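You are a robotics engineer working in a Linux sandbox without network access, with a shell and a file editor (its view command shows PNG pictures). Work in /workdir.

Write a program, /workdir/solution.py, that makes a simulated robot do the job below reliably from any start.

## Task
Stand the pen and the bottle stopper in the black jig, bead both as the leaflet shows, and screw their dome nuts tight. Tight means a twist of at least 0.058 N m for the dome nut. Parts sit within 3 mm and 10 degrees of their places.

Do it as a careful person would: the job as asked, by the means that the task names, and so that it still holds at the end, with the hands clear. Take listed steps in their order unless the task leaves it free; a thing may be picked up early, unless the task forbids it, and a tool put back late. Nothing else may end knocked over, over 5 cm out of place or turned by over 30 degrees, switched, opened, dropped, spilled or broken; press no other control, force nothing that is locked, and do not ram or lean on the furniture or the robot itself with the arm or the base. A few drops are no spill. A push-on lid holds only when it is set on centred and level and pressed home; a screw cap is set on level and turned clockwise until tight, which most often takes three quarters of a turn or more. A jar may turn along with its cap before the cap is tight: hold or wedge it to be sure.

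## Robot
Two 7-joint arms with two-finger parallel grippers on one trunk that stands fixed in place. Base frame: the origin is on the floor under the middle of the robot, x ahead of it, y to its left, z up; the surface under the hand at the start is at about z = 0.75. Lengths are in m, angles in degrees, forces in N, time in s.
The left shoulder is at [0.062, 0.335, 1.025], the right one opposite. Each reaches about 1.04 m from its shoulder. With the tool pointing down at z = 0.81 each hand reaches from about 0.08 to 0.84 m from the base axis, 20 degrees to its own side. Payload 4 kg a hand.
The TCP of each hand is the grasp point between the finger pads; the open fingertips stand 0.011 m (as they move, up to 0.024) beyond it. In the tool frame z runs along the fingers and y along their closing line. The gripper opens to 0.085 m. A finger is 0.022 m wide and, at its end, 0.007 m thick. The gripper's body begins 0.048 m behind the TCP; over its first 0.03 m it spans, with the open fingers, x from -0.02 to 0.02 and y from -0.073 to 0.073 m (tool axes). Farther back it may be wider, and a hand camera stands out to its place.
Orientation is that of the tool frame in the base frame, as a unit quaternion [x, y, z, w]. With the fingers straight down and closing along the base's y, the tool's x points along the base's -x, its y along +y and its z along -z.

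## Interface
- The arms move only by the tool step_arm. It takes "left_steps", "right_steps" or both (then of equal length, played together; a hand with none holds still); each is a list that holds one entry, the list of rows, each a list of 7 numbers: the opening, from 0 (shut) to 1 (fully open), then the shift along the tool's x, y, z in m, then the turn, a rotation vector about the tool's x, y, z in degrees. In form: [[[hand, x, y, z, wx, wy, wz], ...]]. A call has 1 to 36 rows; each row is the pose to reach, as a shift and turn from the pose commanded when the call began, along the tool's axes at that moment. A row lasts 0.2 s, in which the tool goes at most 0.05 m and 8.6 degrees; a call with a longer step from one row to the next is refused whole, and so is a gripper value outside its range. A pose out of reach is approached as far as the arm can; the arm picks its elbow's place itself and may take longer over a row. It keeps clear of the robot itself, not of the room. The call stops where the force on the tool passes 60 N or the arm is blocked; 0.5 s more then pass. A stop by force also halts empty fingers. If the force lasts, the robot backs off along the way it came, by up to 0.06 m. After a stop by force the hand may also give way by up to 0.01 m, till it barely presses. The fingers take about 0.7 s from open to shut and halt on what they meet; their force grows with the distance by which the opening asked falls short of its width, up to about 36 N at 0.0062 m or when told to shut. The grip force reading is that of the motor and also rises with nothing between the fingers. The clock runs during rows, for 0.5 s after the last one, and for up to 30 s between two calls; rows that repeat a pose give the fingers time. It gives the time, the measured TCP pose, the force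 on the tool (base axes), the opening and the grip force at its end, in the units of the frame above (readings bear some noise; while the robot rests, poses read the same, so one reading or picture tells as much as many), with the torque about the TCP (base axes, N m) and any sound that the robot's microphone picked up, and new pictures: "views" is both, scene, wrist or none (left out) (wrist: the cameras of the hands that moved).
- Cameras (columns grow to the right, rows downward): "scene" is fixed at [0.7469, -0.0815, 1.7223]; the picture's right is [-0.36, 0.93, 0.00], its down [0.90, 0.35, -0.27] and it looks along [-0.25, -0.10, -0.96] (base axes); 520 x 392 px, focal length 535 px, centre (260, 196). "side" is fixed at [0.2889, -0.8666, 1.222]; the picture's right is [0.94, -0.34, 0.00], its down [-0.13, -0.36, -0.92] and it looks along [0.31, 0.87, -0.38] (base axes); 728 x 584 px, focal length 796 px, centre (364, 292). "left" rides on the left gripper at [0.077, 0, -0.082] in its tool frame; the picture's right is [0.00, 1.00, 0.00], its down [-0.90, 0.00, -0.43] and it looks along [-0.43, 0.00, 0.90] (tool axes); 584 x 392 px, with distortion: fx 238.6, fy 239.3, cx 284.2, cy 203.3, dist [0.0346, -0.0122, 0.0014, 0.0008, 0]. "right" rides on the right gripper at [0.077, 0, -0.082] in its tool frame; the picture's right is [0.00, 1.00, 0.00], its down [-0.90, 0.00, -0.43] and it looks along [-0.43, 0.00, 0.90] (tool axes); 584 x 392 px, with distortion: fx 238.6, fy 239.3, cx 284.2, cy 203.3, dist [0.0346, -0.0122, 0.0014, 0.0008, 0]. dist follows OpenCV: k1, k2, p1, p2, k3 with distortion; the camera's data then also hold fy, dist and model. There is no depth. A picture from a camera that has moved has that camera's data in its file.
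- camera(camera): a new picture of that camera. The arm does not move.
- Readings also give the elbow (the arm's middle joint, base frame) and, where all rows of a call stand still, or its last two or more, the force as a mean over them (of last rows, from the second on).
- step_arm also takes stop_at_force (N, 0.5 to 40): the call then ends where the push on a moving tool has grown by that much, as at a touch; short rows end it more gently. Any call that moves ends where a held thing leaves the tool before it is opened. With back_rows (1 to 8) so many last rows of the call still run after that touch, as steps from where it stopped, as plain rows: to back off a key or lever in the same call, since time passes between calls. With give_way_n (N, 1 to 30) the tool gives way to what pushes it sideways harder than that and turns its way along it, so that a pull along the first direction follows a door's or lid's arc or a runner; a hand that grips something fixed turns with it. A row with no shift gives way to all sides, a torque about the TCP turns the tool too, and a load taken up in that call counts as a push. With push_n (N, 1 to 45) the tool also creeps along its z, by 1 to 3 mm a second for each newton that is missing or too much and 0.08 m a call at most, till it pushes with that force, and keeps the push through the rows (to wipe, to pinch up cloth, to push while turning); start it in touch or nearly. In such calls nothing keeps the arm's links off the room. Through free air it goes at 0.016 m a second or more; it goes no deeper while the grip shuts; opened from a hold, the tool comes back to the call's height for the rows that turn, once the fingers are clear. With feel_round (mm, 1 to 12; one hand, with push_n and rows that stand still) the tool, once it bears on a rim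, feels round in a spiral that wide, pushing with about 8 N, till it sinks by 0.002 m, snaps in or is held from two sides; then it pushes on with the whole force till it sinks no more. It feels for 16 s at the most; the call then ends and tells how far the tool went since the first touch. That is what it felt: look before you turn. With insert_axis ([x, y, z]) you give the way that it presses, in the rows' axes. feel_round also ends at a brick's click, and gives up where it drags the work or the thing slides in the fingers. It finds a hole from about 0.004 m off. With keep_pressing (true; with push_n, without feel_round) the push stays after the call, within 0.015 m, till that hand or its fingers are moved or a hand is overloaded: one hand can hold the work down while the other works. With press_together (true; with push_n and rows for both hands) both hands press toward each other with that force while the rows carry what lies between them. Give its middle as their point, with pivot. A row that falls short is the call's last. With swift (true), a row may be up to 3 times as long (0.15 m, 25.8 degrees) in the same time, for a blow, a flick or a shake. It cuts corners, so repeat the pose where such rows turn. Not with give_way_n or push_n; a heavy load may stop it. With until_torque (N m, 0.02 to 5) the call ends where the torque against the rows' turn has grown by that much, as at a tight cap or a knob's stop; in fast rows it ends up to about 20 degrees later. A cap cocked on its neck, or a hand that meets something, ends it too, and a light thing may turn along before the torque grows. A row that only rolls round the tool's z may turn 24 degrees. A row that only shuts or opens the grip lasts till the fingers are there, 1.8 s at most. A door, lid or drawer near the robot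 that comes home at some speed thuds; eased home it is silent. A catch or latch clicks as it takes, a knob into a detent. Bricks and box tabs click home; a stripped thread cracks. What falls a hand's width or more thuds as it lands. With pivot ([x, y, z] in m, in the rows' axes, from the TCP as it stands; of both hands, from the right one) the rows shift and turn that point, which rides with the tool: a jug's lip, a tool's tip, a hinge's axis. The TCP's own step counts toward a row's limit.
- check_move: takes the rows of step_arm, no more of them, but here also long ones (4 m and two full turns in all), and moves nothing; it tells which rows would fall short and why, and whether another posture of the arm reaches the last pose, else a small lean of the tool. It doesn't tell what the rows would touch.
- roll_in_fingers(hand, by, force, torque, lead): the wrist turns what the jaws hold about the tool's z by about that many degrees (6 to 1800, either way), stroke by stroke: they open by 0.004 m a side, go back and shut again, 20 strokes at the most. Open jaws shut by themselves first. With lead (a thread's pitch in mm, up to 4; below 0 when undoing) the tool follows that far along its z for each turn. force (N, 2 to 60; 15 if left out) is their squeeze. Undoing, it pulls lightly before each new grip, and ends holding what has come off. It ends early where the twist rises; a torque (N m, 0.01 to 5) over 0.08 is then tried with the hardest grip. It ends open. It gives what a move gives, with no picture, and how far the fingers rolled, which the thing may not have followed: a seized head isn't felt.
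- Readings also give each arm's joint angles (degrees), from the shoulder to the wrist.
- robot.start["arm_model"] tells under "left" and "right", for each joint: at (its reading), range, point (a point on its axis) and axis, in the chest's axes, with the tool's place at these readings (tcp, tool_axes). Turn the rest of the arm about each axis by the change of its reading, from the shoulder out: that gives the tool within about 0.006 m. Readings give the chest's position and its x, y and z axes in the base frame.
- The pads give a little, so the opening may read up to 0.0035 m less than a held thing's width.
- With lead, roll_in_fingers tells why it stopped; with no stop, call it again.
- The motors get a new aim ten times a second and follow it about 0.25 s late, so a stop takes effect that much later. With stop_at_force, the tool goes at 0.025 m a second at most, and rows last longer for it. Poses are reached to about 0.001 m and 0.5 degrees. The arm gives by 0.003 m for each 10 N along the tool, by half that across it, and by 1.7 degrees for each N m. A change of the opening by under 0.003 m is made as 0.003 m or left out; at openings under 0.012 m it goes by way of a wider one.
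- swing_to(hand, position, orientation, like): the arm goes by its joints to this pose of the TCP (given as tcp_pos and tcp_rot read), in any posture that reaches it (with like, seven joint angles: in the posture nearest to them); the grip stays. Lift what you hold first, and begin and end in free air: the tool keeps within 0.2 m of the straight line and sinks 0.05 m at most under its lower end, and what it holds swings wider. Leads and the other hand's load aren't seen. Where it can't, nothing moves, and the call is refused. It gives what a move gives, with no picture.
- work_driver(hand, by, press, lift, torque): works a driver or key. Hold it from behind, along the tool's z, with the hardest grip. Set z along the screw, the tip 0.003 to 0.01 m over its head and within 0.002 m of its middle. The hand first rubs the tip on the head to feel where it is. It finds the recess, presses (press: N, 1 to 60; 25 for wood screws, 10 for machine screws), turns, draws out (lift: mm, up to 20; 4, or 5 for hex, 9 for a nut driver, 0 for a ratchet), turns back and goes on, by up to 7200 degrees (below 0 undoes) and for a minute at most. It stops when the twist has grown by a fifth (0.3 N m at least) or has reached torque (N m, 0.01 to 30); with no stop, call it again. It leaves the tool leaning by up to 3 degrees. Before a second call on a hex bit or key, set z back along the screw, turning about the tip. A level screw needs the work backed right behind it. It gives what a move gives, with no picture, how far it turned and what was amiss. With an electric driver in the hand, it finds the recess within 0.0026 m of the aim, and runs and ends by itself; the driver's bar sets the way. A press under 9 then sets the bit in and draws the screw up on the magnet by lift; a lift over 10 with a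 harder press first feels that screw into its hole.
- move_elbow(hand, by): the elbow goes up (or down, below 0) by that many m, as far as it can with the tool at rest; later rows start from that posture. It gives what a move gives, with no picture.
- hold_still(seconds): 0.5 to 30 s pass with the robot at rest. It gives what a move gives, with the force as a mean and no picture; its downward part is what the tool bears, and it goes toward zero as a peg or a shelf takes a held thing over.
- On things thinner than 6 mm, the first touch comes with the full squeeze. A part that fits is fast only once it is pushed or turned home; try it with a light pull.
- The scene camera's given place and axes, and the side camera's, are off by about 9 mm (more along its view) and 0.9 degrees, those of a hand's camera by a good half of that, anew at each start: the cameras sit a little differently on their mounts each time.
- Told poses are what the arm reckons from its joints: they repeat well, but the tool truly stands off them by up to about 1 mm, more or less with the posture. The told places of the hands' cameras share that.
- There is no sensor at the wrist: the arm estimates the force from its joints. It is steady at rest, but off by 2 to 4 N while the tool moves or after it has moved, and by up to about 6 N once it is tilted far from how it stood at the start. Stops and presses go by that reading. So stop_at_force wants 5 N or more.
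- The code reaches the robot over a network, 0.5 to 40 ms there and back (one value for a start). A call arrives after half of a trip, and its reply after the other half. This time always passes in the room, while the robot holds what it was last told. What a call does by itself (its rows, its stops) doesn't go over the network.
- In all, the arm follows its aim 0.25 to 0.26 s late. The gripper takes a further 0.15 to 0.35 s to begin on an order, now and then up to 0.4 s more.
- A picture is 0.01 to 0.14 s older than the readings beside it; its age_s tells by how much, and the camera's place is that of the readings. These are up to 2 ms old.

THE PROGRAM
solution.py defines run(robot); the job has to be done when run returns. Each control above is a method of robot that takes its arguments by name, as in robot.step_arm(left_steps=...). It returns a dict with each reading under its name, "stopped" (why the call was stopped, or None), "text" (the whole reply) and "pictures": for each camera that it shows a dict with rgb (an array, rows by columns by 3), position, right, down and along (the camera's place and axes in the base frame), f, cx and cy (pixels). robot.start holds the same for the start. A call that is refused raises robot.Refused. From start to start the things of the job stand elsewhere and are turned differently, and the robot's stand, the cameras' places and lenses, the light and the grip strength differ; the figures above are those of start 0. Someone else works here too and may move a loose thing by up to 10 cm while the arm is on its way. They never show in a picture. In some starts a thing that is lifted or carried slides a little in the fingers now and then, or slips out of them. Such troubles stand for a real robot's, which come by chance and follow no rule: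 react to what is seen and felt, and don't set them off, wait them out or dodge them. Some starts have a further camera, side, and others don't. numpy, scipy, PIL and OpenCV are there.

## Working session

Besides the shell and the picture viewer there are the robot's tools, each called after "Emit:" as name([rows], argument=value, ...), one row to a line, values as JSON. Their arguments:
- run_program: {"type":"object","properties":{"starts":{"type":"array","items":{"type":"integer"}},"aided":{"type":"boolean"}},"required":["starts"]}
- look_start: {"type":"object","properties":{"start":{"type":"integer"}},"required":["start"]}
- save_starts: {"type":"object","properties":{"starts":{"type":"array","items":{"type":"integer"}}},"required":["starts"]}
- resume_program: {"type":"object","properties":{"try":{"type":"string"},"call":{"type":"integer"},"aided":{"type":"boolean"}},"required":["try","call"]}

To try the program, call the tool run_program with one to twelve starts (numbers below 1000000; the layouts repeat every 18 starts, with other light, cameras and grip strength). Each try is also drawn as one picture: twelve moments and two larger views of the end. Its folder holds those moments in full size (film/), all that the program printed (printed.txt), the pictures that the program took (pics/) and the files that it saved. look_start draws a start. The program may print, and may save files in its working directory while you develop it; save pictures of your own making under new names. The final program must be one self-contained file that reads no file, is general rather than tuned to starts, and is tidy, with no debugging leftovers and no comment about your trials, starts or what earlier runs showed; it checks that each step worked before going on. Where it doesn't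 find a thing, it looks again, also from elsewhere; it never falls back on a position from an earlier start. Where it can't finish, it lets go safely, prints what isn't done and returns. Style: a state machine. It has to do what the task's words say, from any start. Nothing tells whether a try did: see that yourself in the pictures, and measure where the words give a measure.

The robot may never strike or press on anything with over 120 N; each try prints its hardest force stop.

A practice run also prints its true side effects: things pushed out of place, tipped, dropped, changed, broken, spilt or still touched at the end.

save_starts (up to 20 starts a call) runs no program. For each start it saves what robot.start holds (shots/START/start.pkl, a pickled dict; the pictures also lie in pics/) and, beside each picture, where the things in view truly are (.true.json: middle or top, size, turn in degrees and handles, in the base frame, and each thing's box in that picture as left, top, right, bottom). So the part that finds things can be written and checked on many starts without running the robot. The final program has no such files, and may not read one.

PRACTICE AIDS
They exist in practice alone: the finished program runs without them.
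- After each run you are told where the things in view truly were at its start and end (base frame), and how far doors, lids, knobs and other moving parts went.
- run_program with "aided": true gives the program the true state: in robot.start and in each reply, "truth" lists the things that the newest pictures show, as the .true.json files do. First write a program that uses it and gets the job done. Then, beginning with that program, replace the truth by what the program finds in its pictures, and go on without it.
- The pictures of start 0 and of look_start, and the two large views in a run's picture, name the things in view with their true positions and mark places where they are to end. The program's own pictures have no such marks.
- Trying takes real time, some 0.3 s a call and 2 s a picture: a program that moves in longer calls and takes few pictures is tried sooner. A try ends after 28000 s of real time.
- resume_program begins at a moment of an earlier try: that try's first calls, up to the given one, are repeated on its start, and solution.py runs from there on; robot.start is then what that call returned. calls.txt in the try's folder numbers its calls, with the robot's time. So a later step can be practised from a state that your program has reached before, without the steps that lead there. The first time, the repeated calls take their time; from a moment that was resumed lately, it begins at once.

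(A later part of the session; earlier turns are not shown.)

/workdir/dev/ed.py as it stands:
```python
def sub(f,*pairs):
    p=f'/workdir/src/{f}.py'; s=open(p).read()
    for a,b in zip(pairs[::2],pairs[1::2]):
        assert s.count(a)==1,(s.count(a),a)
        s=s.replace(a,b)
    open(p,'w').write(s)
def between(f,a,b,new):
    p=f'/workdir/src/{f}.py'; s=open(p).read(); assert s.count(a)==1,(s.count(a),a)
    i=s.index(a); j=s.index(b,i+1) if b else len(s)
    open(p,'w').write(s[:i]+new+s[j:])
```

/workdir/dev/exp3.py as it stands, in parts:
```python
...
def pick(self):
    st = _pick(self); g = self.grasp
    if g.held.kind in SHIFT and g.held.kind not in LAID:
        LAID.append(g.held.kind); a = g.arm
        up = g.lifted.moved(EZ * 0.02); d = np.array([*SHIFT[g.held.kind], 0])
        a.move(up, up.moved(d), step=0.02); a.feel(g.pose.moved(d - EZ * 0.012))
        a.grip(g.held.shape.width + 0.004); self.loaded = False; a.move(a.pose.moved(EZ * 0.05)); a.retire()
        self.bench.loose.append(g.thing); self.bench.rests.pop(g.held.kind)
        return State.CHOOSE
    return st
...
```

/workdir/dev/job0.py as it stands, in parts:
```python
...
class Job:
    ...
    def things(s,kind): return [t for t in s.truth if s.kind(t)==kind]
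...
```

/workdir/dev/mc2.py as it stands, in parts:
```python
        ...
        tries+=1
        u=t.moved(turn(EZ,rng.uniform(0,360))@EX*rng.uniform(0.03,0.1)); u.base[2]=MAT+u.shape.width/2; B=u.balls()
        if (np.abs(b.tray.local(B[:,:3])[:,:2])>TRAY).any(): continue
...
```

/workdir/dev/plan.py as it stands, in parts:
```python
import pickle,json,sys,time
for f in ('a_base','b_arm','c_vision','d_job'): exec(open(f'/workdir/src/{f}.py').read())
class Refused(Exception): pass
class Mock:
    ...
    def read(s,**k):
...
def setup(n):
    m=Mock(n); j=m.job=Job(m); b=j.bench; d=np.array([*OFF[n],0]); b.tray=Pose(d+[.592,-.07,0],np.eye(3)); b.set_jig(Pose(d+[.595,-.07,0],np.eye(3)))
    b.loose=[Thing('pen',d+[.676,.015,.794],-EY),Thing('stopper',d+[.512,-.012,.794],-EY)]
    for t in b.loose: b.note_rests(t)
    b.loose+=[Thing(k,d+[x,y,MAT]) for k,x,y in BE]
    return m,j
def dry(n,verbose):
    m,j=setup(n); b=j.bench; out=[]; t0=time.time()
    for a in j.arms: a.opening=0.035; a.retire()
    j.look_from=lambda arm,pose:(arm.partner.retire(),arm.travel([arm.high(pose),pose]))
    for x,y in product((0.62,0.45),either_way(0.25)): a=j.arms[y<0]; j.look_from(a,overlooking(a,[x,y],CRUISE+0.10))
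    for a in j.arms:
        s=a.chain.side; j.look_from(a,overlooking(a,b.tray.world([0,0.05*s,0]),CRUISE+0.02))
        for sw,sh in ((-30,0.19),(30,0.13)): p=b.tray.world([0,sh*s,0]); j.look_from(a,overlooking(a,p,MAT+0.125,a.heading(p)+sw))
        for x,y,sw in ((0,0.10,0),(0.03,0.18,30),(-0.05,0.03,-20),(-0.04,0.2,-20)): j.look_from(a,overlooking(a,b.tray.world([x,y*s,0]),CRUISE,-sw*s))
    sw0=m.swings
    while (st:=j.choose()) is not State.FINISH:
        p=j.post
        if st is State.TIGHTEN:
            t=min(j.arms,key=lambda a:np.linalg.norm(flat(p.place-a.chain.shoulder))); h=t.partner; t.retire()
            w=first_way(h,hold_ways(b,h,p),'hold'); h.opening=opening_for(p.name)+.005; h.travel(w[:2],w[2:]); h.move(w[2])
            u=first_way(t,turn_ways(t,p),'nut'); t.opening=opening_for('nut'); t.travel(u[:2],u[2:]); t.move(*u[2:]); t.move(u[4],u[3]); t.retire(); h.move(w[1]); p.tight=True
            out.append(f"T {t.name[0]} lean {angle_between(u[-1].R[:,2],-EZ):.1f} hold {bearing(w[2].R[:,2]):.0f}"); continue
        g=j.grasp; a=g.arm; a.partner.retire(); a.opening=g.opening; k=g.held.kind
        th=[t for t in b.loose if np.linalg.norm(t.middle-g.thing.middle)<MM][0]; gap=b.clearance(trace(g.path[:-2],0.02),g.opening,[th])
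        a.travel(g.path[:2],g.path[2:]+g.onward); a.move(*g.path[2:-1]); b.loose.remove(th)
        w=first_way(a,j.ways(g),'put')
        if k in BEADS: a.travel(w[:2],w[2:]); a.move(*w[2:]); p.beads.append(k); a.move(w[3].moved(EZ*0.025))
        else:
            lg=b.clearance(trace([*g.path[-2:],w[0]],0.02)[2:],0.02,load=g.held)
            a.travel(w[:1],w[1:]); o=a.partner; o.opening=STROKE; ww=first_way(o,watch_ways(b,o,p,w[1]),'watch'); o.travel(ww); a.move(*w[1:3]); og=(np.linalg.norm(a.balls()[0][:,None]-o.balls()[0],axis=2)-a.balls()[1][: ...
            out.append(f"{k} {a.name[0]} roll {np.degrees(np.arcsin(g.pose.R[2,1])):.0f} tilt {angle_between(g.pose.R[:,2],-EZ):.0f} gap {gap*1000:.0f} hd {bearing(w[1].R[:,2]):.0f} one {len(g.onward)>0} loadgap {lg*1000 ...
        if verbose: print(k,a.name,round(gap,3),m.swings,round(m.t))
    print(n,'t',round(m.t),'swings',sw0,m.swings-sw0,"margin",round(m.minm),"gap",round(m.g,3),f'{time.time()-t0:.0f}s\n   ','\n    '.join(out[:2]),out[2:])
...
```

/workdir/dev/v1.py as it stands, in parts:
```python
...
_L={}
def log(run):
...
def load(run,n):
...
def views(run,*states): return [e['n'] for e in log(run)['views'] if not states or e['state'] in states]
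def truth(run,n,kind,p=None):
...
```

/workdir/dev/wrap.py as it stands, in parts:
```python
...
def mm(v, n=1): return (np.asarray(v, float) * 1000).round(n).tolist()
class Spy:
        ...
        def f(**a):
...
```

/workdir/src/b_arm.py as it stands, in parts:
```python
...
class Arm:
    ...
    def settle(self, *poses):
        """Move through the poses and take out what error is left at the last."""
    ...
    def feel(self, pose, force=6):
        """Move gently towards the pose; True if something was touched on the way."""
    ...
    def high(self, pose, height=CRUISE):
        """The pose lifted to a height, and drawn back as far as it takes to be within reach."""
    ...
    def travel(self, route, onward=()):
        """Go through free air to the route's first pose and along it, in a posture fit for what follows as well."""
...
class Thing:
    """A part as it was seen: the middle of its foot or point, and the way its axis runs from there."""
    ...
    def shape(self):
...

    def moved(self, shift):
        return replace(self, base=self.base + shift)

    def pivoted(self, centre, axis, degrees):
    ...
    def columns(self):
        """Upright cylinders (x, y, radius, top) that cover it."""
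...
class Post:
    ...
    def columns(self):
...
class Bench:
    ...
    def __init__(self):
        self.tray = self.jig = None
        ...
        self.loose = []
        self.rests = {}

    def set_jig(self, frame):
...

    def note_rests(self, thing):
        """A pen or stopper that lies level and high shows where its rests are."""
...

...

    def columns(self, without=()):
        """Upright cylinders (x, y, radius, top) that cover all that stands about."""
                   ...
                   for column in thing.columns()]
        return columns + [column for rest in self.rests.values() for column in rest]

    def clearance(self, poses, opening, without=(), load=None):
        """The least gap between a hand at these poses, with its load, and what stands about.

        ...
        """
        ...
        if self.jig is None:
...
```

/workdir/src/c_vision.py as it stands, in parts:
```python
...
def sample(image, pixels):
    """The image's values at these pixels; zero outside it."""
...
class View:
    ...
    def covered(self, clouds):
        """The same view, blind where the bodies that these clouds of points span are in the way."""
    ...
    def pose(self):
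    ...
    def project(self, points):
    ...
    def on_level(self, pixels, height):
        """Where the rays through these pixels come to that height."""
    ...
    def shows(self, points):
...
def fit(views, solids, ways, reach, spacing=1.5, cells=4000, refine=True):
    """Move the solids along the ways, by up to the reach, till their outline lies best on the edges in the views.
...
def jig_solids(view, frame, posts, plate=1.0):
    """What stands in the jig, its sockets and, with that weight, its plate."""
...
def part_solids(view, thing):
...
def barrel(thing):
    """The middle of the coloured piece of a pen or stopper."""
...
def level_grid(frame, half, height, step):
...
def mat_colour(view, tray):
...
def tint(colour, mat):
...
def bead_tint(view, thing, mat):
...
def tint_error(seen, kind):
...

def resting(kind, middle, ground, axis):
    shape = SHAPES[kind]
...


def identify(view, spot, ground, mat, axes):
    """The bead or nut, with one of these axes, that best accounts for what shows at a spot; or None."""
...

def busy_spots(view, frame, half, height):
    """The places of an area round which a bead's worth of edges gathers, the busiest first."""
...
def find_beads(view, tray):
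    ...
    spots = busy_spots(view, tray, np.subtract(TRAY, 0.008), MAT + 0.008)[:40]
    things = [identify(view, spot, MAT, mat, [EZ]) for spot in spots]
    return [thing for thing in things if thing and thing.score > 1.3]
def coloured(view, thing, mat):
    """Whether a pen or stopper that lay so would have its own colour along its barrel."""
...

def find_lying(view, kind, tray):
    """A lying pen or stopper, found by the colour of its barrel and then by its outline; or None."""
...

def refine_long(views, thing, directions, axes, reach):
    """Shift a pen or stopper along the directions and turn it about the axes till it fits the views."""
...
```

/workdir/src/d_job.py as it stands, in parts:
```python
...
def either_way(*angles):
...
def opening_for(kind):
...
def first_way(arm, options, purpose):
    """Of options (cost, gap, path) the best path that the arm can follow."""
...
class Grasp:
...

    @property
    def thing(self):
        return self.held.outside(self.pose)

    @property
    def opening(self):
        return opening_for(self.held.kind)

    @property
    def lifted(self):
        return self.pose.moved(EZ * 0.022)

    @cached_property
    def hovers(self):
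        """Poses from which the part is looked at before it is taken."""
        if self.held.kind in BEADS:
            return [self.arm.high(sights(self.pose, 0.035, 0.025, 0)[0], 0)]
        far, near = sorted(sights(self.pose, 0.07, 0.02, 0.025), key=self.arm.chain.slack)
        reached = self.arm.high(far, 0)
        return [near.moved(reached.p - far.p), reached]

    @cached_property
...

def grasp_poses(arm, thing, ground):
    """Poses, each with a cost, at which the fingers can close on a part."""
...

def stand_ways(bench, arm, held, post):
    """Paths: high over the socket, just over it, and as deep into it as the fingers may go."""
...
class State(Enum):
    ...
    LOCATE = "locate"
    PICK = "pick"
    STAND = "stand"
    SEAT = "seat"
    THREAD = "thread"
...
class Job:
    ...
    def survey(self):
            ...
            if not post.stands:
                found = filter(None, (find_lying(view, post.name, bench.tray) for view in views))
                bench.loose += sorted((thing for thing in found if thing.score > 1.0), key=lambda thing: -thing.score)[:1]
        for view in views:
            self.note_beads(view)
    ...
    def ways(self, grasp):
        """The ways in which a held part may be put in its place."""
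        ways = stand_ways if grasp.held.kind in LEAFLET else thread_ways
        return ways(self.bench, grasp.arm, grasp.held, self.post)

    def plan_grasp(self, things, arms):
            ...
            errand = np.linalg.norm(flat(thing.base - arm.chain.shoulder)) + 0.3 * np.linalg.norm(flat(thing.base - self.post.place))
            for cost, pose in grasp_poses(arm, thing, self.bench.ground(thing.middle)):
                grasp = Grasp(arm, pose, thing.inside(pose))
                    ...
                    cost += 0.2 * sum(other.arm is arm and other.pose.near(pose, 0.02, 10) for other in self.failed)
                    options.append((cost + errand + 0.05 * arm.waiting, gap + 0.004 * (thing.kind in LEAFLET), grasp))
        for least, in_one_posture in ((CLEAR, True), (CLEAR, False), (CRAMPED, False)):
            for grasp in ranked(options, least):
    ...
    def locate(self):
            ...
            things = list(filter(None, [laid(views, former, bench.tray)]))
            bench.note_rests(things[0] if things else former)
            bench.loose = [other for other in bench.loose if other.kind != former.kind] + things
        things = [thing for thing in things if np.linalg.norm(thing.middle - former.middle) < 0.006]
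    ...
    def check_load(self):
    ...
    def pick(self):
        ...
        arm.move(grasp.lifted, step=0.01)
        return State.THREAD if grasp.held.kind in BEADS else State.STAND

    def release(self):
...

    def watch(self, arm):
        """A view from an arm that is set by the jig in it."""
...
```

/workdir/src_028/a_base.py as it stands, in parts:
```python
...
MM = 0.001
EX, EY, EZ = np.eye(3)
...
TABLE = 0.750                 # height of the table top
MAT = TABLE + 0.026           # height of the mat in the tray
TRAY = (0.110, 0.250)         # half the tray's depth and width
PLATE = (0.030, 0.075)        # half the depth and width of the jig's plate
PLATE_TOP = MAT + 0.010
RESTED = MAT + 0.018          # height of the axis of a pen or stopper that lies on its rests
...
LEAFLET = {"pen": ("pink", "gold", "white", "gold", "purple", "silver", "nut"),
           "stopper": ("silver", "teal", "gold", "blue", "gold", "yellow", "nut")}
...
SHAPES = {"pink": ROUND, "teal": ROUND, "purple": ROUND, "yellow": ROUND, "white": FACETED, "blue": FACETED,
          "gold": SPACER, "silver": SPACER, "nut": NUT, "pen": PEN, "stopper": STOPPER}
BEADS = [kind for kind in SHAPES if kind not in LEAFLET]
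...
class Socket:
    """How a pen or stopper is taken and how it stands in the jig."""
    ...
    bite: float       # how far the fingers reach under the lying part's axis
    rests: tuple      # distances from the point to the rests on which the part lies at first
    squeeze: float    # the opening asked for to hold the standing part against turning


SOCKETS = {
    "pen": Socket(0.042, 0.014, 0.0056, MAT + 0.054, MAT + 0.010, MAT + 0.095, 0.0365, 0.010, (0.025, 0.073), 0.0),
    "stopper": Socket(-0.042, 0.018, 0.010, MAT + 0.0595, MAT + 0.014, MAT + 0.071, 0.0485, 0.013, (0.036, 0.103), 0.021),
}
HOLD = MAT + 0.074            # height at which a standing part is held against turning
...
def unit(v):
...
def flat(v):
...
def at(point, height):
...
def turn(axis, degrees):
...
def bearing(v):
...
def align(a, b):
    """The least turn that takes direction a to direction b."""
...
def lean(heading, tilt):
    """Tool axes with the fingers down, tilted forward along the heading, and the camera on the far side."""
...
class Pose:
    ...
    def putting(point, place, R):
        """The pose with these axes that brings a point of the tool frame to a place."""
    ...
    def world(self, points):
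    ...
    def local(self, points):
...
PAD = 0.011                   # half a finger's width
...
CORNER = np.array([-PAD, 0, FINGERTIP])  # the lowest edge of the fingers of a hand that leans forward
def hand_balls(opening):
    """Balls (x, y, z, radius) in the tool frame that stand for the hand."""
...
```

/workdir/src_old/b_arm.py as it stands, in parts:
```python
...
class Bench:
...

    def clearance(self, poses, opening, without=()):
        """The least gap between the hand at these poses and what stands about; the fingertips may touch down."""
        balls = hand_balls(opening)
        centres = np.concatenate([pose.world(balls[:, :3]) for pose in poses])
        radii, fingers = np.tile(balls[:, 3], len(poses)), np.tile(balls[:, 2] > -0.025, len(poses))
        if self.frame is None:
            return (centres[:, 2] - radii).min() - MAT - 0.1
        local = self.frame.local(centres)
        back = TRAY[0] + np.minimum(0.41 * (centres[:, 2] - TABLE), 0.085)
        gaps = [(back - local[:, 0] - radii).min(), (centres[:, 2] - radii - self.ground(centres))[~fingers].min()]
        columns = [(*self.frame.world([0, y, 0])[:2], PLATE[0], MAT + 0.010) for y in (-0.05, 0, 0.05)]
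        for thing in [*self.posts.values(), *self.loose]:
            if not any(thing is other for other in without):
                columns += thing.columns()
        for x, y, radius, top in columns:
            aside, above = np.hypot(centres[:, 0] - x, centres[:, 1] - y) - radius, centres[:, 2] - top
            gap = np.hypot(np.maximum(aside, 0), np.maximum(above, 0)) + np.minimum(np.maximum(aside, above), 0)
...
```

View /workdir/v/a.png

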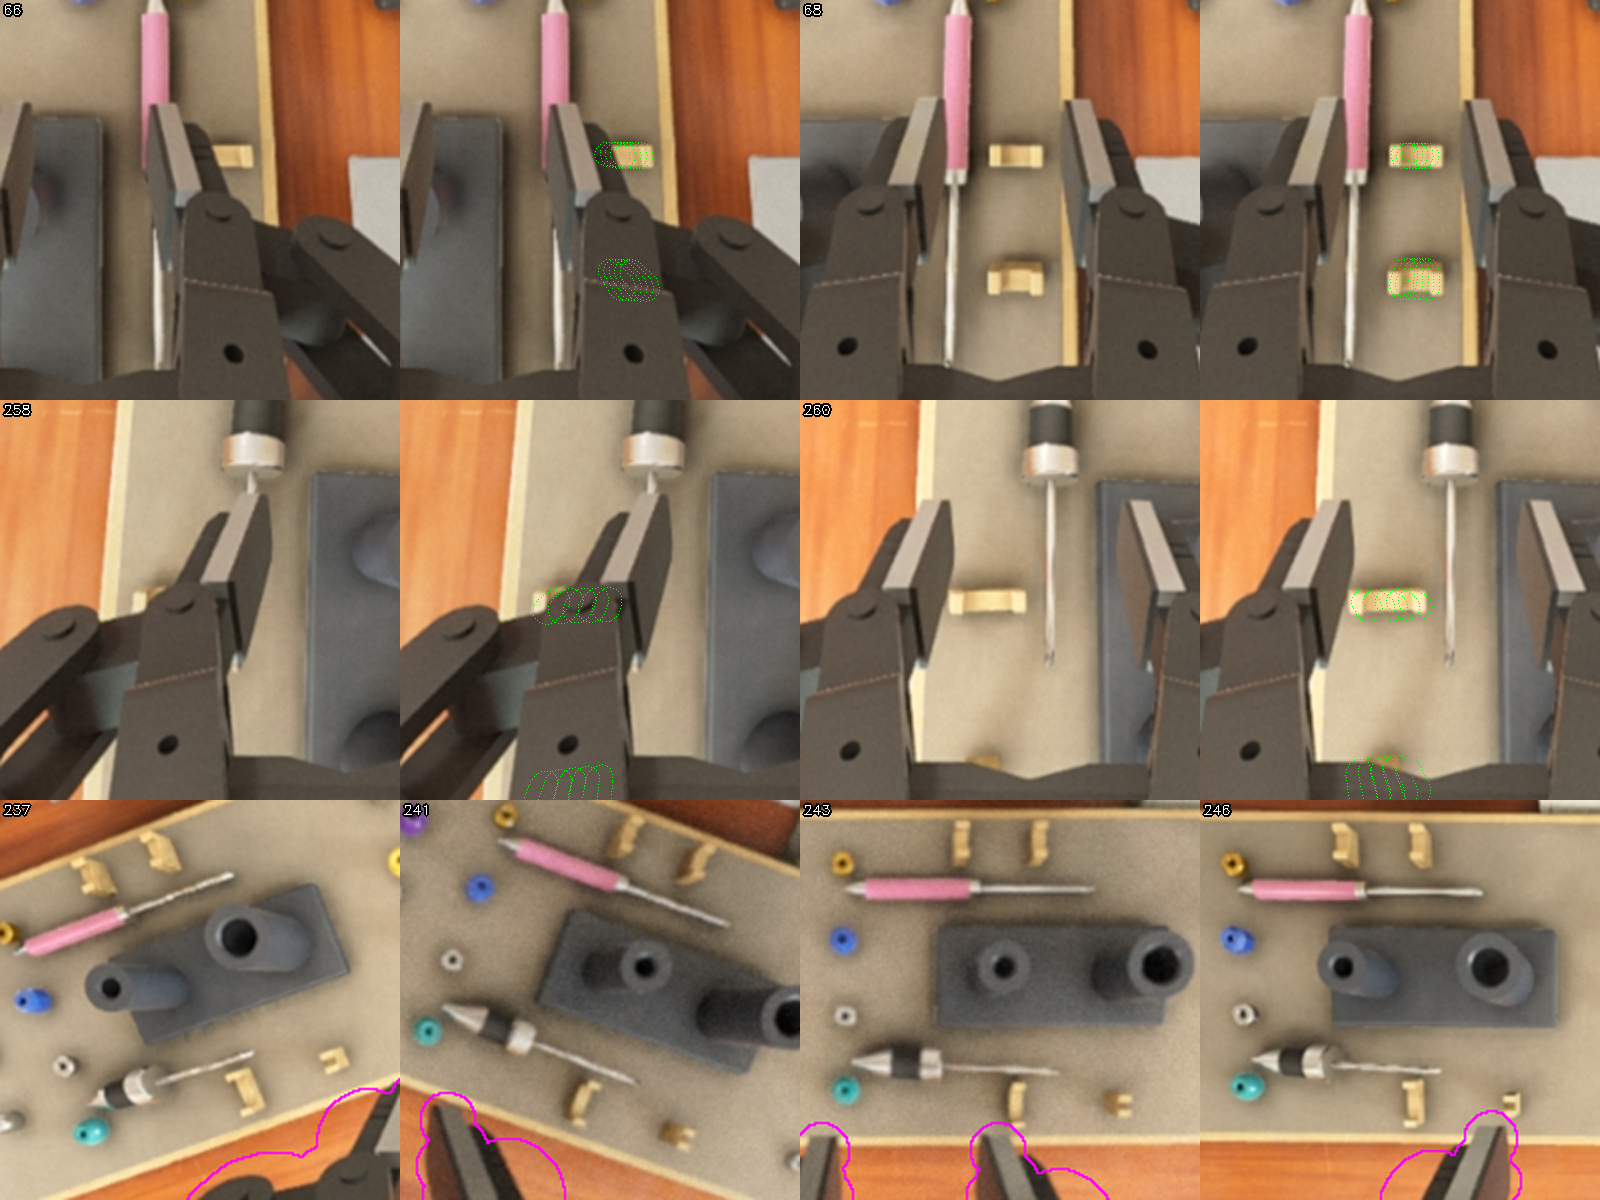

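```bash
cd /workdir && cat > dev/t33.py <<'E'
exec(open('/workdir/dev/v1.py').read())
run='030_start4037'; kind='stopper'
for n in [n for n in views(run,'survey') if 210<n<260]:
    view,j=load(run,n); tray=j.bench.tray; t=truth(run,n,'stopper'); 
    grid, mat = level_grid(tray, np.add(TRAY, 0.06), RESTED, MM), mat_colour(view, tray)
    alike = (tint_error(tint(sample(view.colour, view.project(grid)), mat), kind) < 0.9) & view.shows(grid)
    labels, _ = ndimage.label(ndimage.binary_opening(alike, np.ones((4, 4))))
    c=np.array([0.5866,0.024,MAT+0.011]); g=view.on_level(view.project(c),RESTED); near=np.linalg.norm(grid-g,axis=2)<0.012
    ls=[l for l in np.unique(labels[near]) if l]; f=find_lying(view,kind,tray)
    print(n,[(labels==l).sum() for l in ls],alike[near].sum(),tint(np.median(sample(view.colour,view.project(grid[np.linalg.norm(grid-g,axis=2)<0.006])),0),mat).round(2),f and (mm(f.middle,0),round(f.score,2)))
E
python dev/t33.py
```

```text
215 [np.int64(11135)] 150 [ 0.18 -0.06  0.08] ([748.0, -247.0, 794.0], np.float64(1.46))
219 [np.int64(8437)] 303 [-0.66 -0.06  0.07] None
221 [np.int64(10440)] 286 [-0.54 -0.05  0.11] None
225 [np.int64(9793)] 287 [-0.65 -0.04  0.06] None
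227 [np.int64(10609)] 166 [ 0.16 -0.06  0.09] ([700.0, 2.0, 794.0], np.float64(0.94))
230 [np.int64(10920)] 344 [-0.67 -0.06  0.07] ([746.0, -156.0, 794.0], np.float64(1.06))
237 [np.int64(10541)] 164 [ 0.16 -0.06  0.08] ([700.0, 2.0, 794.0], np.float64(0.98))
241 [np.int64(11004)] 340 [-0.67 -0.06  0.06] ([747.0, -159.0, 794.0], np.float64(1.1))
243 [np.int64(10889)] 337 [-0.73 -0.05  0.07] ([759.0, -239.0, 794.0], np.float64(1.08))
246 [np.int64(9406)] 220 [-0.47 -0.04  0.07] ([746.0, -241.0, 794.0], np.float64(1.42))
248 [np.int64(10139)] 159 [ 0.21 -0.06  0.09] ([707.0, -31.0, 794.0], np.float64(1.24))
251 [np.int64(884)] 309 [-0.62 -0.05  0.07] ([589.0, -4.0, 794.0], np.float64(1.99))
```

```bash
cd /workdir && cat > dev/t34.py <<'E'
exec(open('/workdir/dev/v1.py').read())
import glob,json
for d in sorted(glob.glob('/workdir/runs/02[69]_start*')):
    run=d.split('/')[-1]; n=int(run.split('start')[1]); T=json.load(open(f'/workdir/shots/{n%18}/pics/000_scene.true.json')); T=T if isinstance(T,list) else T['things']
    M=log(run)['marks']; _,j=load(run,views(run,'locate')[0])
    def off(t): return min([np.linalg.norm(flat(t.middle-x['centre'])) for x in T if t.kind in x['name'].split()] or [0])
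    print(run,len(T),len(j.bench.loose),[(t.kind,round(off(t)*1000)) for t in j.bench.loose if off(t)>0.008]); _L.clear()
E
python dev/t34.py | awk '{printf "%s; ", $0}'
```

```text
026_start108 16 16 []; 026_start219 16 16 []; 026_start330 16 16 []; 026_start441 16 16 []; 026_start552 16 16 []; 026_start663 16 16 []; 029_start1009 16 15 []; 029_start10094 16 16 []; 029_start11104 16 16 []; 029_start12113 16 16 []; 029_start2018 16 16 []; 029_start3028 16 16 []; 029_start4037 16 16 []; 029_start5047 16 16 []; 029_start6056 16 16 []; 029_start7066 16 16 []; 029_start8075 16 16 []; 029_start9085 16 16 []; 
```

```bash
cd /workdir && cp -r src src_030 && python - <<'E'
exec(open('dev/ed.py').read())
sub('a_base','''    rests: tuple      # distances from the point to the rests on which the part lies at first
''','''    rests: tuple      # distances from the point to the rests on which the part lies at first
    holds: tuple      # distances from the point at which it may be taken from the bare mat
    droop: float      # degrees by which its point hangs down there
''',
'''    "pen": Socket(0.042, 0.014, 0.0056, MAT + 0.054, MAT + 0.010, MAT + 0.095, 0.0365, 0.010, (0.025, 0.073), 0.0),
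    "stopper": Socket(-0.042, 0.018, 0.010, MAT + 0.0595, MAT + 0.014, MAT + 0.071, 0.0485, 0.013, (0.036, 0.103), 0.021),
''','''    "pen": Socket(side=0.042, radius=0.014, bore=0.0056, top=MAT + 0.054, foot=MAT + 0.010, seat=MAT + 0.095,
                  grasp=0.0365, bite=0.010, rests=(0.025, 0.073), holds=(0.042, 0.049, 0.056), droop=0, squeeze=0),
    "stopper": Socket(side=-0.042, radius=0.018, bore=0.010, top=MAT + 0.0595, foot=MAT + 0.014, seat=MAT + 0.071,
                      grasp=0.0485, bite=0.013, rests=(0.036, 0.103), holds=(0.053, 0.057), droop=7, squeeze=0.021),
''')
sub('b_arm','''    def moved(self, shift):
        return replace(self, base=self.base + shift)
''','''    @property
    def fallen(self):
        """Whether it is a pen or stopper that lies on the bare mat."""
        return self.kind in LEAFLET and self.base[2] < RESTED - 0.003

    @cached_property
    def rests(self):
        """Upright cylinders (x, y, radius, top) that cover the rests under a pen or stopper."""
        across = np.cross(self.axis, EZ) * self.shape.width / 5
        return [(*(self.base + self.axis * s + across * k)[:2], 0.005, RESTED + 0.003)
                for s, k in product(SOCKETS[self.kind].rests, range(-2, 3))]

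    def lying(self, fallen):
        """The same pen or stopper as it would lie there on the bare mat, or else on rests."""
        level = replace(self, base=at(self.base, MAT + self.shape.width / 2 if fallen else RESTED), axis=unit(flat(self.axis)))
        collar = level.base + level.axis * self.shape.pieces[2][0][0] * MM
        return level.pivoted(collar, np.cross(level.axis, EZ), SOCKETS[self.kind].droop * fallen)

    def moved(self, shift):
        return replace(self, base=self.base + shift)
''','''        self.rests = {}
''','''        self.rested = {}      # the pen and the stopper as they were first seen, on their rests
''','''        return columns + [column for rest in self.rests.values() for column in rest]
''','''        return columns + [column for thing in self.rested.values() for column in thing.rests]
''')
between('b_arm','    def note_rests(self, thing):','    def columns(self, without=()):','')
between('b_arm','    def clearance(self, poses, opening, without=(), load=None):',None,'''    def clearance(self, poses, opening, without=()):
        """The least gap between a hand at these poses and what stands about. The fingertips may touch the mat."""
        balls = hand_balls(opening)
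        centres = np.concatenate([pose.world(balls[:, :3]) for pose in poses])
        heights, radii, soft = centres[:, 2], np.tile(balls[:, 3], len(poses)), np.tile(balls[:, 2] > -0.025, len(poses))
        if self.jig is None:
            return (heights - radii).min() - MAT - 0.07
        on_tray, on_jig = self.tray.local(centres)[:, :2], self.jig.local(centres)[:, :2]
        backdrop = TRAY[0] + np.minimum(0.41 * (heights - TABLE), 0.085) - on_tray[:, 0]
        ground = heights - np.where((np.abs(on_tray) < TRAY).all(1), MAT, TABLE) + 0.02 * soft
        plate = np.maximum((np.abs(on_jig) - PLATE).max(1), heights - PLATE_TOP)
        x, y, radius, top = np.array(self.columns(without)).reshape(-1, 4, 1).swapaxes(0, 1)
        aside, above = np.hypot(centres[:, 0] - x, centres[:, 1] - y) - radius, heights - top
        gaps = np.hypot(np.maximum(aside, 0), np.maximum(above, 0)) + np.minimum(np.maximum(aside, above), 0)
        return (np.vstack([backdrop, ground, plate, gaps]) - radii).min()
''')
between('c_vision','def resting(kind','def busy_spots','''def identify(view, spot, mat):
    """The standing bead or nut that best accounts for what shows at a spot; or None."""
    colour = bead_tint(view, Thing("white", at(spot, MAT)), mat)
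    found = []
    for kind in BEADS:
        if tint_error(colour, kind) < 3:
            thing = Thing(kind, at(spot, MAT))
            shift, score = fit([view], lambda view: part_solids(view, thing), [EX, EY], 0.007)
            thing = thing.moved([*shift, 0])
            thing.score = score - 0.8 * tint_error(bead_tint(view, thing, mat), kind) ** 2
            found.append(thing)
    return max(found, key=lambda thing: thing.score, default=None)


''')
sub('c_vision','identify(view, spot, MAT, mat, [EZ])','identify(view, spot, mat)')
between('c_vision','def find_lying(','def refine_long','''def barrel_spots(view, kind, bench, mat):
    """The middles of patches, off the jig, that have the colour and about the size of a pen's or stopper's barrel."""
    view = view.covered(solid.cloud for solid in jig_solids(view, bench.jig, bench.posts.values()))
    grid = level_grid(bench.tray, np.add(TRAY, 0.02), RESTED, MM)
    error = tint_error(tint(sample(view.colour, view.project(grid)), mat), kind)
    (first, radius), (last, _) = SHAPES[kind].pieces[1]
    spots = []
    for tolerance in (0.9, 0.5):
        labels, _ = ndimage.label(ndimage.binary_opening((error < tolerance) & view.shows(grid), np.ones((4, 4))))
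        sizes = np.bincount(labels.ravel())[1:] / ((last - first) * 2 * radius)
        patches = [grid[labels == label].mean(0) for label in 1 + np.flatnonzero(np.abs(np.log(sizes)) < 0.9)]
        spots += [patch for patch in patches if all(np.linalg.norm(patch - spot) > 0.005 for spot in spots)]
    return spots


def find_lying(view, kind, bench):
    """A lying pen or stopper, found by the colour of its barrel and then by its outline; or None."""
    mat, rested, found = mat_colour(view, bench.tray), bench.rested.get(kind), []
    for spot, heading in product(barrel_spots(view, kind, bench, mat), range(0, 360, 10)):
        fallen = rested is not None and np.linalg.norm(spot - barrel(rested)) > 0.015
        thing = Thing(kind, spot, turn(EZ, heading) @ EX).lying(fallen)
        thing = thing.moved(view.on_level(view.project(spot), barrel(thing)[2]) - barrel(thing))
        shift, thing.score = fit([view], lambda view: part_solids(view, thing), [EX, EY], 0.008, 3, refine=False)
        found.append(thing.moved([*shift, 0]))
    found = sorted((thing for thing in found if coloured(view, thing, mat)), key=lambda thing: -thing.score)
    found = [refine_long([view], thing, [EX, EY], [EZ], 0.006) for thing in found[:4]]
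    return max((thing for thing in found if coloured(view, thing, mat)), key=lambda thing: thing.score, default=None)


def laid(views, former, tray):
    """A pen or stopper as two views show it near its former place, on its rests or down on the mat; or None."""
    found = [refine_long(views, former.lying(fallen), [EX, EY], [EZ], reach)
             for fallen, reach in product((False, True), (0.004, 0.009))]
    found = [thing for thing in found
             if thing.score > 1.2 and all(coloured(view, thing, mat_colour(view, tray)) for view in views)]
    return max(found, key=lambda thing: thing.score + 0.3 * (thing.fallen == former.fallen), default=None)


''')
between('d_job','def grasp_poses(','def stand_ways','''def pinching(spot, back, heading, tilt):
    """The pose in which the fingers' lowest edge is just over the mat, so far behind a spot."""
    return Pose.putting(CORNER, at(spot, MAT + 0.0012) - turn(EZ, heading) @ EX * back, lean(heading, tilt))


def grasp_poses(arm, thing):
    """Poses, each with a cost, at which the fingers can close on a part."""
    socket = SOCKETS.get(thing.kind)
    if thing.kind in BEADS:
        for tilt, swerve in product((20, 27), either_way(10, 20, 30, 45, 60, 75, 90, 110)):
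            heading = arm.heading(thing.base) + swerve
            yield 0.02 * (tilt - 20) + 0.001 * abs(swerve), pinching(thing.base, 0.005, heading, tilt)
    elif thing.fallen:
        for tilt, way, hold in product((10, 20, 0), (1, -1), socket.holds):
            yield 0.004 * abs(tilt - 10), pinching(thing.base + thing.axis * hold, 0.009, bearing(way * thing.axis), tilt)
    else:
        for tilt, roll in product((45, 40, 50, 35), either_way(3, 6, 9, 12, 15)):
            spot = thing.base + thing.axis * (socket.grasp + 2 * PAD * np.cos(np.radians(tilt)))
            rolled = turn(thing.axis, roll)
            bite = min(socket.bite, RESTED - MAT - 0.0012 - opening_for(thing.kind) / 2 * abs(np.sin(np.radians(roll))))
            R = rolled @ lean(bearing(-thing.axis), tilt)
            yield 0.004 * abs(tilt - 45) + 0.01 * abs(roll), Pose.putting(CORNER, spot - rolled @ EZ * bite, R)


def lay_ways(bench, arm, held, post):
    """Paths: high over the rests, just over them, and with the held part on them."""
    rested, way = bench.rested[post.name], np.sign(held.axis[0])
    down = Pose.putting(held.base, rested.base, lean(bearing(way * rested.axis), 0) @ align(held.axis, way * EX))
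    path = [down.moved(EZ * 0.022), down]
    yield 0, bench.clearance(path, held.shape.width + 0.008) + 0.004, [arm.high(path[0]), *path]


''')
sub('d_job','''    @property
    def thing(self):''','''    @cached_property
    def thing(self):''','''        return opening_for(self.held.kind)
''','''        return self.held.shape.width + 0.008 if self.thing.fallen else opening_for(self.held.kind)
''','''    PICK = "pick"
''','''    PICK = "pick"
    LAY = "lay"
''','''                found = filter(None, (find_lying(view, post.name, bench.tray) for view in views))
                bench.loose += sorted((thing for thing in found if thing.score > 1.0), key=lambda thing: -thing.score)[:1]
''','''                found = filter(None, (find_lying(view, post.name, bench) for view in views))
                thing = max(found, key=lambda thing: thing.score, default=None)
                if thing and thing.score > 1.0:
                    bench.loose.append(thing)
                    bench.rested.setdefault(post.name, thing)
''','''        ways = stand_ways if grasp.held.kind in LEAFLET else thread_ways
''','''        ways = thread_ways if grasp.held.kind in BEADS else lay_ways if grasp.thing.fallen else stand_ways
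''','grasp_poses(arm, thing, self.bench.ground(thing.middle))','grasp_poses(arm, thing)',
'''                    options.append((cost + errand + 0.05 * arm.waiting, gap + 0.004 * (thing.kind in LEAFLET), grasp))
''','''                    on_rests = thing.kind in LEAFLET and not thing.fallen
                    options.append((cost + errand + 0.05 * arm.waiting, gap + 0.004 * on_rests, grasp))
''','''            bench.note_rests(things[0] if things else former)
''','',
'''        return State.THREAD if grasp.held.kind in BEADS else State.STAND
''','''        return State.THREAD if grasp.held.kind in BEADS else State.LAY if grasp.thing.fallen else State.STAND
''','''    def watch(self, arm):''','''    def lay(self):
        """Lay a part that was taken from the bare mat back on its rests, where the fingers can get round it."""
        arm = self.grasp.arm
        above, over, down = first_way(arm, self.ways(self.grasp), "the rests")
        arm.travel([above, over], [down])
        self.check_load()
        arm.settle(over)
        arm.feel(down)
        self.release()
        self.bench.loose.append(self.bench.rested[self.post.name])
        return State.CHOOSE

    def watch(self, arm):''')
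E
sed -i 's/for t in b.loose: b.note_rests(t)/b.rested={t.kind:t for t in b.loose}/; s/lg=b.clearance(trace(\[\*g.path\[-2:\],w\[0\]\],0.02)\[2:\],0.02,load=g.held)/lg=0/' dev/plan.py
sed -i 's/u.base\[2\]=MAT+u.shape.width\/2;/u=u.lying(True);/' dev/mc2.py
sed -i 's/; self.bench.rests.pop(g.held.kind)//' dev/exp3.py
(timeout 280 python dev/mc2.py 5 60 stopper > /tmp/mc1.txt 2>&1 & timeout 280 python dev/mc2.py 6 60 pen > /tmp/mc2.txt 2>&1; wait); grep -v True /tmp/mc1.txt /tmp/mc2.txt -h; python dev/plan.py 0 8 17 | cut -c1-200
```

```text
False layout 8 stopper shift [32.  9.] jig 8 other 5 0s
False layout 12 stopper shift [ 32. -48.] jig 8 other 5 0s
False layout 8 stopper shift [-24.  53.] jig 64 other 8 12s
False layout 5 stopper shift [ 33. -38.] jig 8 other 7 0s
False layout 5 stopper shift [33.  1.] jig 8 other 6 0s
False layout 1 stopper shift [ 27. -32.] jig 14 other 5 0s
False layout 8 stopper shift [ 33. -18.] jig 8 other 9 0s
False layout 17 stopper shift [ 34. -20.] jig 6 other 11 0s
False layout 12 stopper shift [23. 53.] jig 17 other 7 2s
False layout 9 stopper shift [ 29. -27.] jig 12 other 8 0s
False layout 6 stopper shift [34.  1.] jig 6 other 7 0s
False layout 8 stopper shift [-22.  62.] jig 62 other 6 12s
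False layout 0 stopper shift [31. 32.] jig 9 other 7 0s
False layout 8 stopper shift [ 31. -20.] jig 10 other 8 0s
False layout 3 stopper shift [34. 57.] jig 7 other 17 0s
False layout 1 stopper shift [ 32. -60.] jig 9 other 4 0s
False layout 9 stopper shift [-25. -27.] jig 65 other 4 11s
False layout 17 stopper shift [ 32. -12.] jig 8 other 8 0s
False layout 5 stopper shift [36. 10.] jig 5 other 8 0s
False layout 1 stopper shift [ 32. -26.] jig 8 other 11 0s
False layout 6 stopper shift [ 32. -56.] jig 8 other 5 0s
False layout 4 stopper shift [34. 34.] jig 7 other 10 0s
False layout 5 stopper shift [36. 29.] jig 4 other 10 0s
False layout 1 stopper shift [ 36. -53.] jig 5 other 8 0s
False layout 6 stopper shift [33. 35.] jig 8 other 9 0s
False layout 6 stopper shift [33.  8.] jig 8 other 5 0s
False layout 8 stopper shift [25. 48.] jig 16 other 8 1s
False layout 0 stopper shift [32.  2.] jig 9 other 5 0s
False layout 0 stopper shift [36. 10.] jig 5 other 8 0s
False layout 4 stopper shift [-26. -30.] jig 66 other 5 9s
False layout 4 stopper shift [ 35. -65.] jig 5 other 8 0s
False layout 12 stopper shift [34.  2.] jig 7 other 7 0s
False layout 4 stopper shift [ 35. -16.] jig 6 other 10 0s
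False layout 3 stopper shift [32. 61.] jig 9 other 15 0s
False layout 12 stopper shift [ 31. -38.] jig 9 other 5 0s
False layout 3 stopper shift [33. 61.] jig 8 other 16 0s
False layout 3 stopper shift [32. 30.] jig 8 other 7 0s
False layout 12 stopper shift [ 33. -11.] jig 8 other 8 0s
False layout 12 stopper shift [ 35. -34.] jig 5 other 11 0s
60 0.35 9.15
False layout 1 pen shift [25. 60.] jig 71 other 10 0s
False layout 12 pen shift [ 20. -31.] jig 65 other 5 0s
False layout 1 pen shift [-37. -25.] jig 8 other 23 0s
False layout 3 pen shift [-39. -42.] jig 6 other 14 0s
False layout 3 pen shift [22. 66.] jig 68 other 8 0s
False layout 0 pen shift [-40.  -8.] jig 5 other 21 0s
False layout 12 pen shift [-38.   9.] jig 8 other 23 0s
False layout 4 pen shift [ 24. -56.] jig 70 other 10 0s
False layout 3 pen shift [-35.  31.] jig 11 other 20 1s
False layout 4 pen shift [22. 43.] jig 68 other 7 0s
False layout 4 pen shift [ 23. -34.] jig 68 other 8 0s
False layout 3 pen shift [-38.  -1.] jig 7 other 23 0s
False layout 12 pen shift [19. 28.] jig 64 other 5 0s
False layout 12 pen shift [21. 36.] jig 67 other 7 0s
False layout 3 pen shift [-33.  60.] jig 12 other 11 2s
False layout 5 pen shift [ 23. -86.] jig 68 other 16 0s
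False layout 5 pen shift [-40. -82.] jig 6 other 7 0s
False layout 1 pen shift [ 20. -33.] jig 66 other 6 0s
False layout 5 pen shift [-37. -55.] jig 9 other 10 0s
False layout 8 pen shift [ 16. -78.] jig 62 other 7 0s
False layout 8 pen shift [-33. -38.] jig 13 other 18 1s
False layout 0 pen shift [-41.  24.] jig 4 other 20 0s
False layout 0 pen shift [-40.   6.] jig 5 other 21 0s
False layout 3 pen shift [-27.  23.] jig 18 other 12 0s
False layout 8 pen shift [-36.   3.] jig 9 other 21 0s
False layout 3 pen shift [-27.  17.] jig 18 other 13 1s
False layout 0 pen shift [-40. -52.] jig 6 other 9 0s
False layout 17 pen shift [-33.  17.] jig 12 other 19 1s
False layout 8 pen shift [-32. -65.] jig 14 other 13 1s
False layout 17 pen shift [ 21. -69.] jig 66 other 8 0s
False layout 4 pen shift [ 17. -84.] jig 62 other 10 0s
False layout 4 pen shift [ 14. -82.] jig 59 other 7 0s
False layout 3 pen shift [-38. -16.] jig 8 other 23 0s
False layout 17 pen shift [-38. -78.] jig 8 other 10 0s
False layout 5 pen shift [25. 50.] jig 70 other 10 0s
False layout 5 pen shift [-38. -26.] jig 8 other 23 0s
60 0.4 3.8
0 t 402 swings 16 28 margin 8 gap 0.015 17s
    pen r roll 6 tilt 35 gap 8 hd 20 one True loadgap 0 watch -70 0.14 og 52
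    stopper r roll 9 tilt 36 gap 10 hd -7 one True loadgap 0 watch -97 0.14 og 48 ['T r lean 0.0 hold -30', 'T r lean 0.0 hold -10']
8 t 420 swings 16 34 margin 15 gap 0.03 16s
    pen r roll 6 tilt 35 gap 8 hd 43 one True loadgap 0 watch -47 0.14 og 52
    stopper r roll 12 tilt 46 gap 11 hd 37 one True loadgap 0 watch -53 0.14 og 46 ['T l lean 1.5 hold 20', 'T r lean 4.5 hold -10']
17 t 409 swings 16 32 margin 13 gap 0.013 16s
    pen r roll 9 tilt 36 gap 6 hd 46 one True loadgap 0 watch -44 0.14 og 52
    stopper r roll 12 tilt 46 gap 11 hd 40 one True loadgap 0 watch -50 0.14 og 46 ['T l lean 0.0 hold 20', 'T l lean 2.5 hold 30']
```

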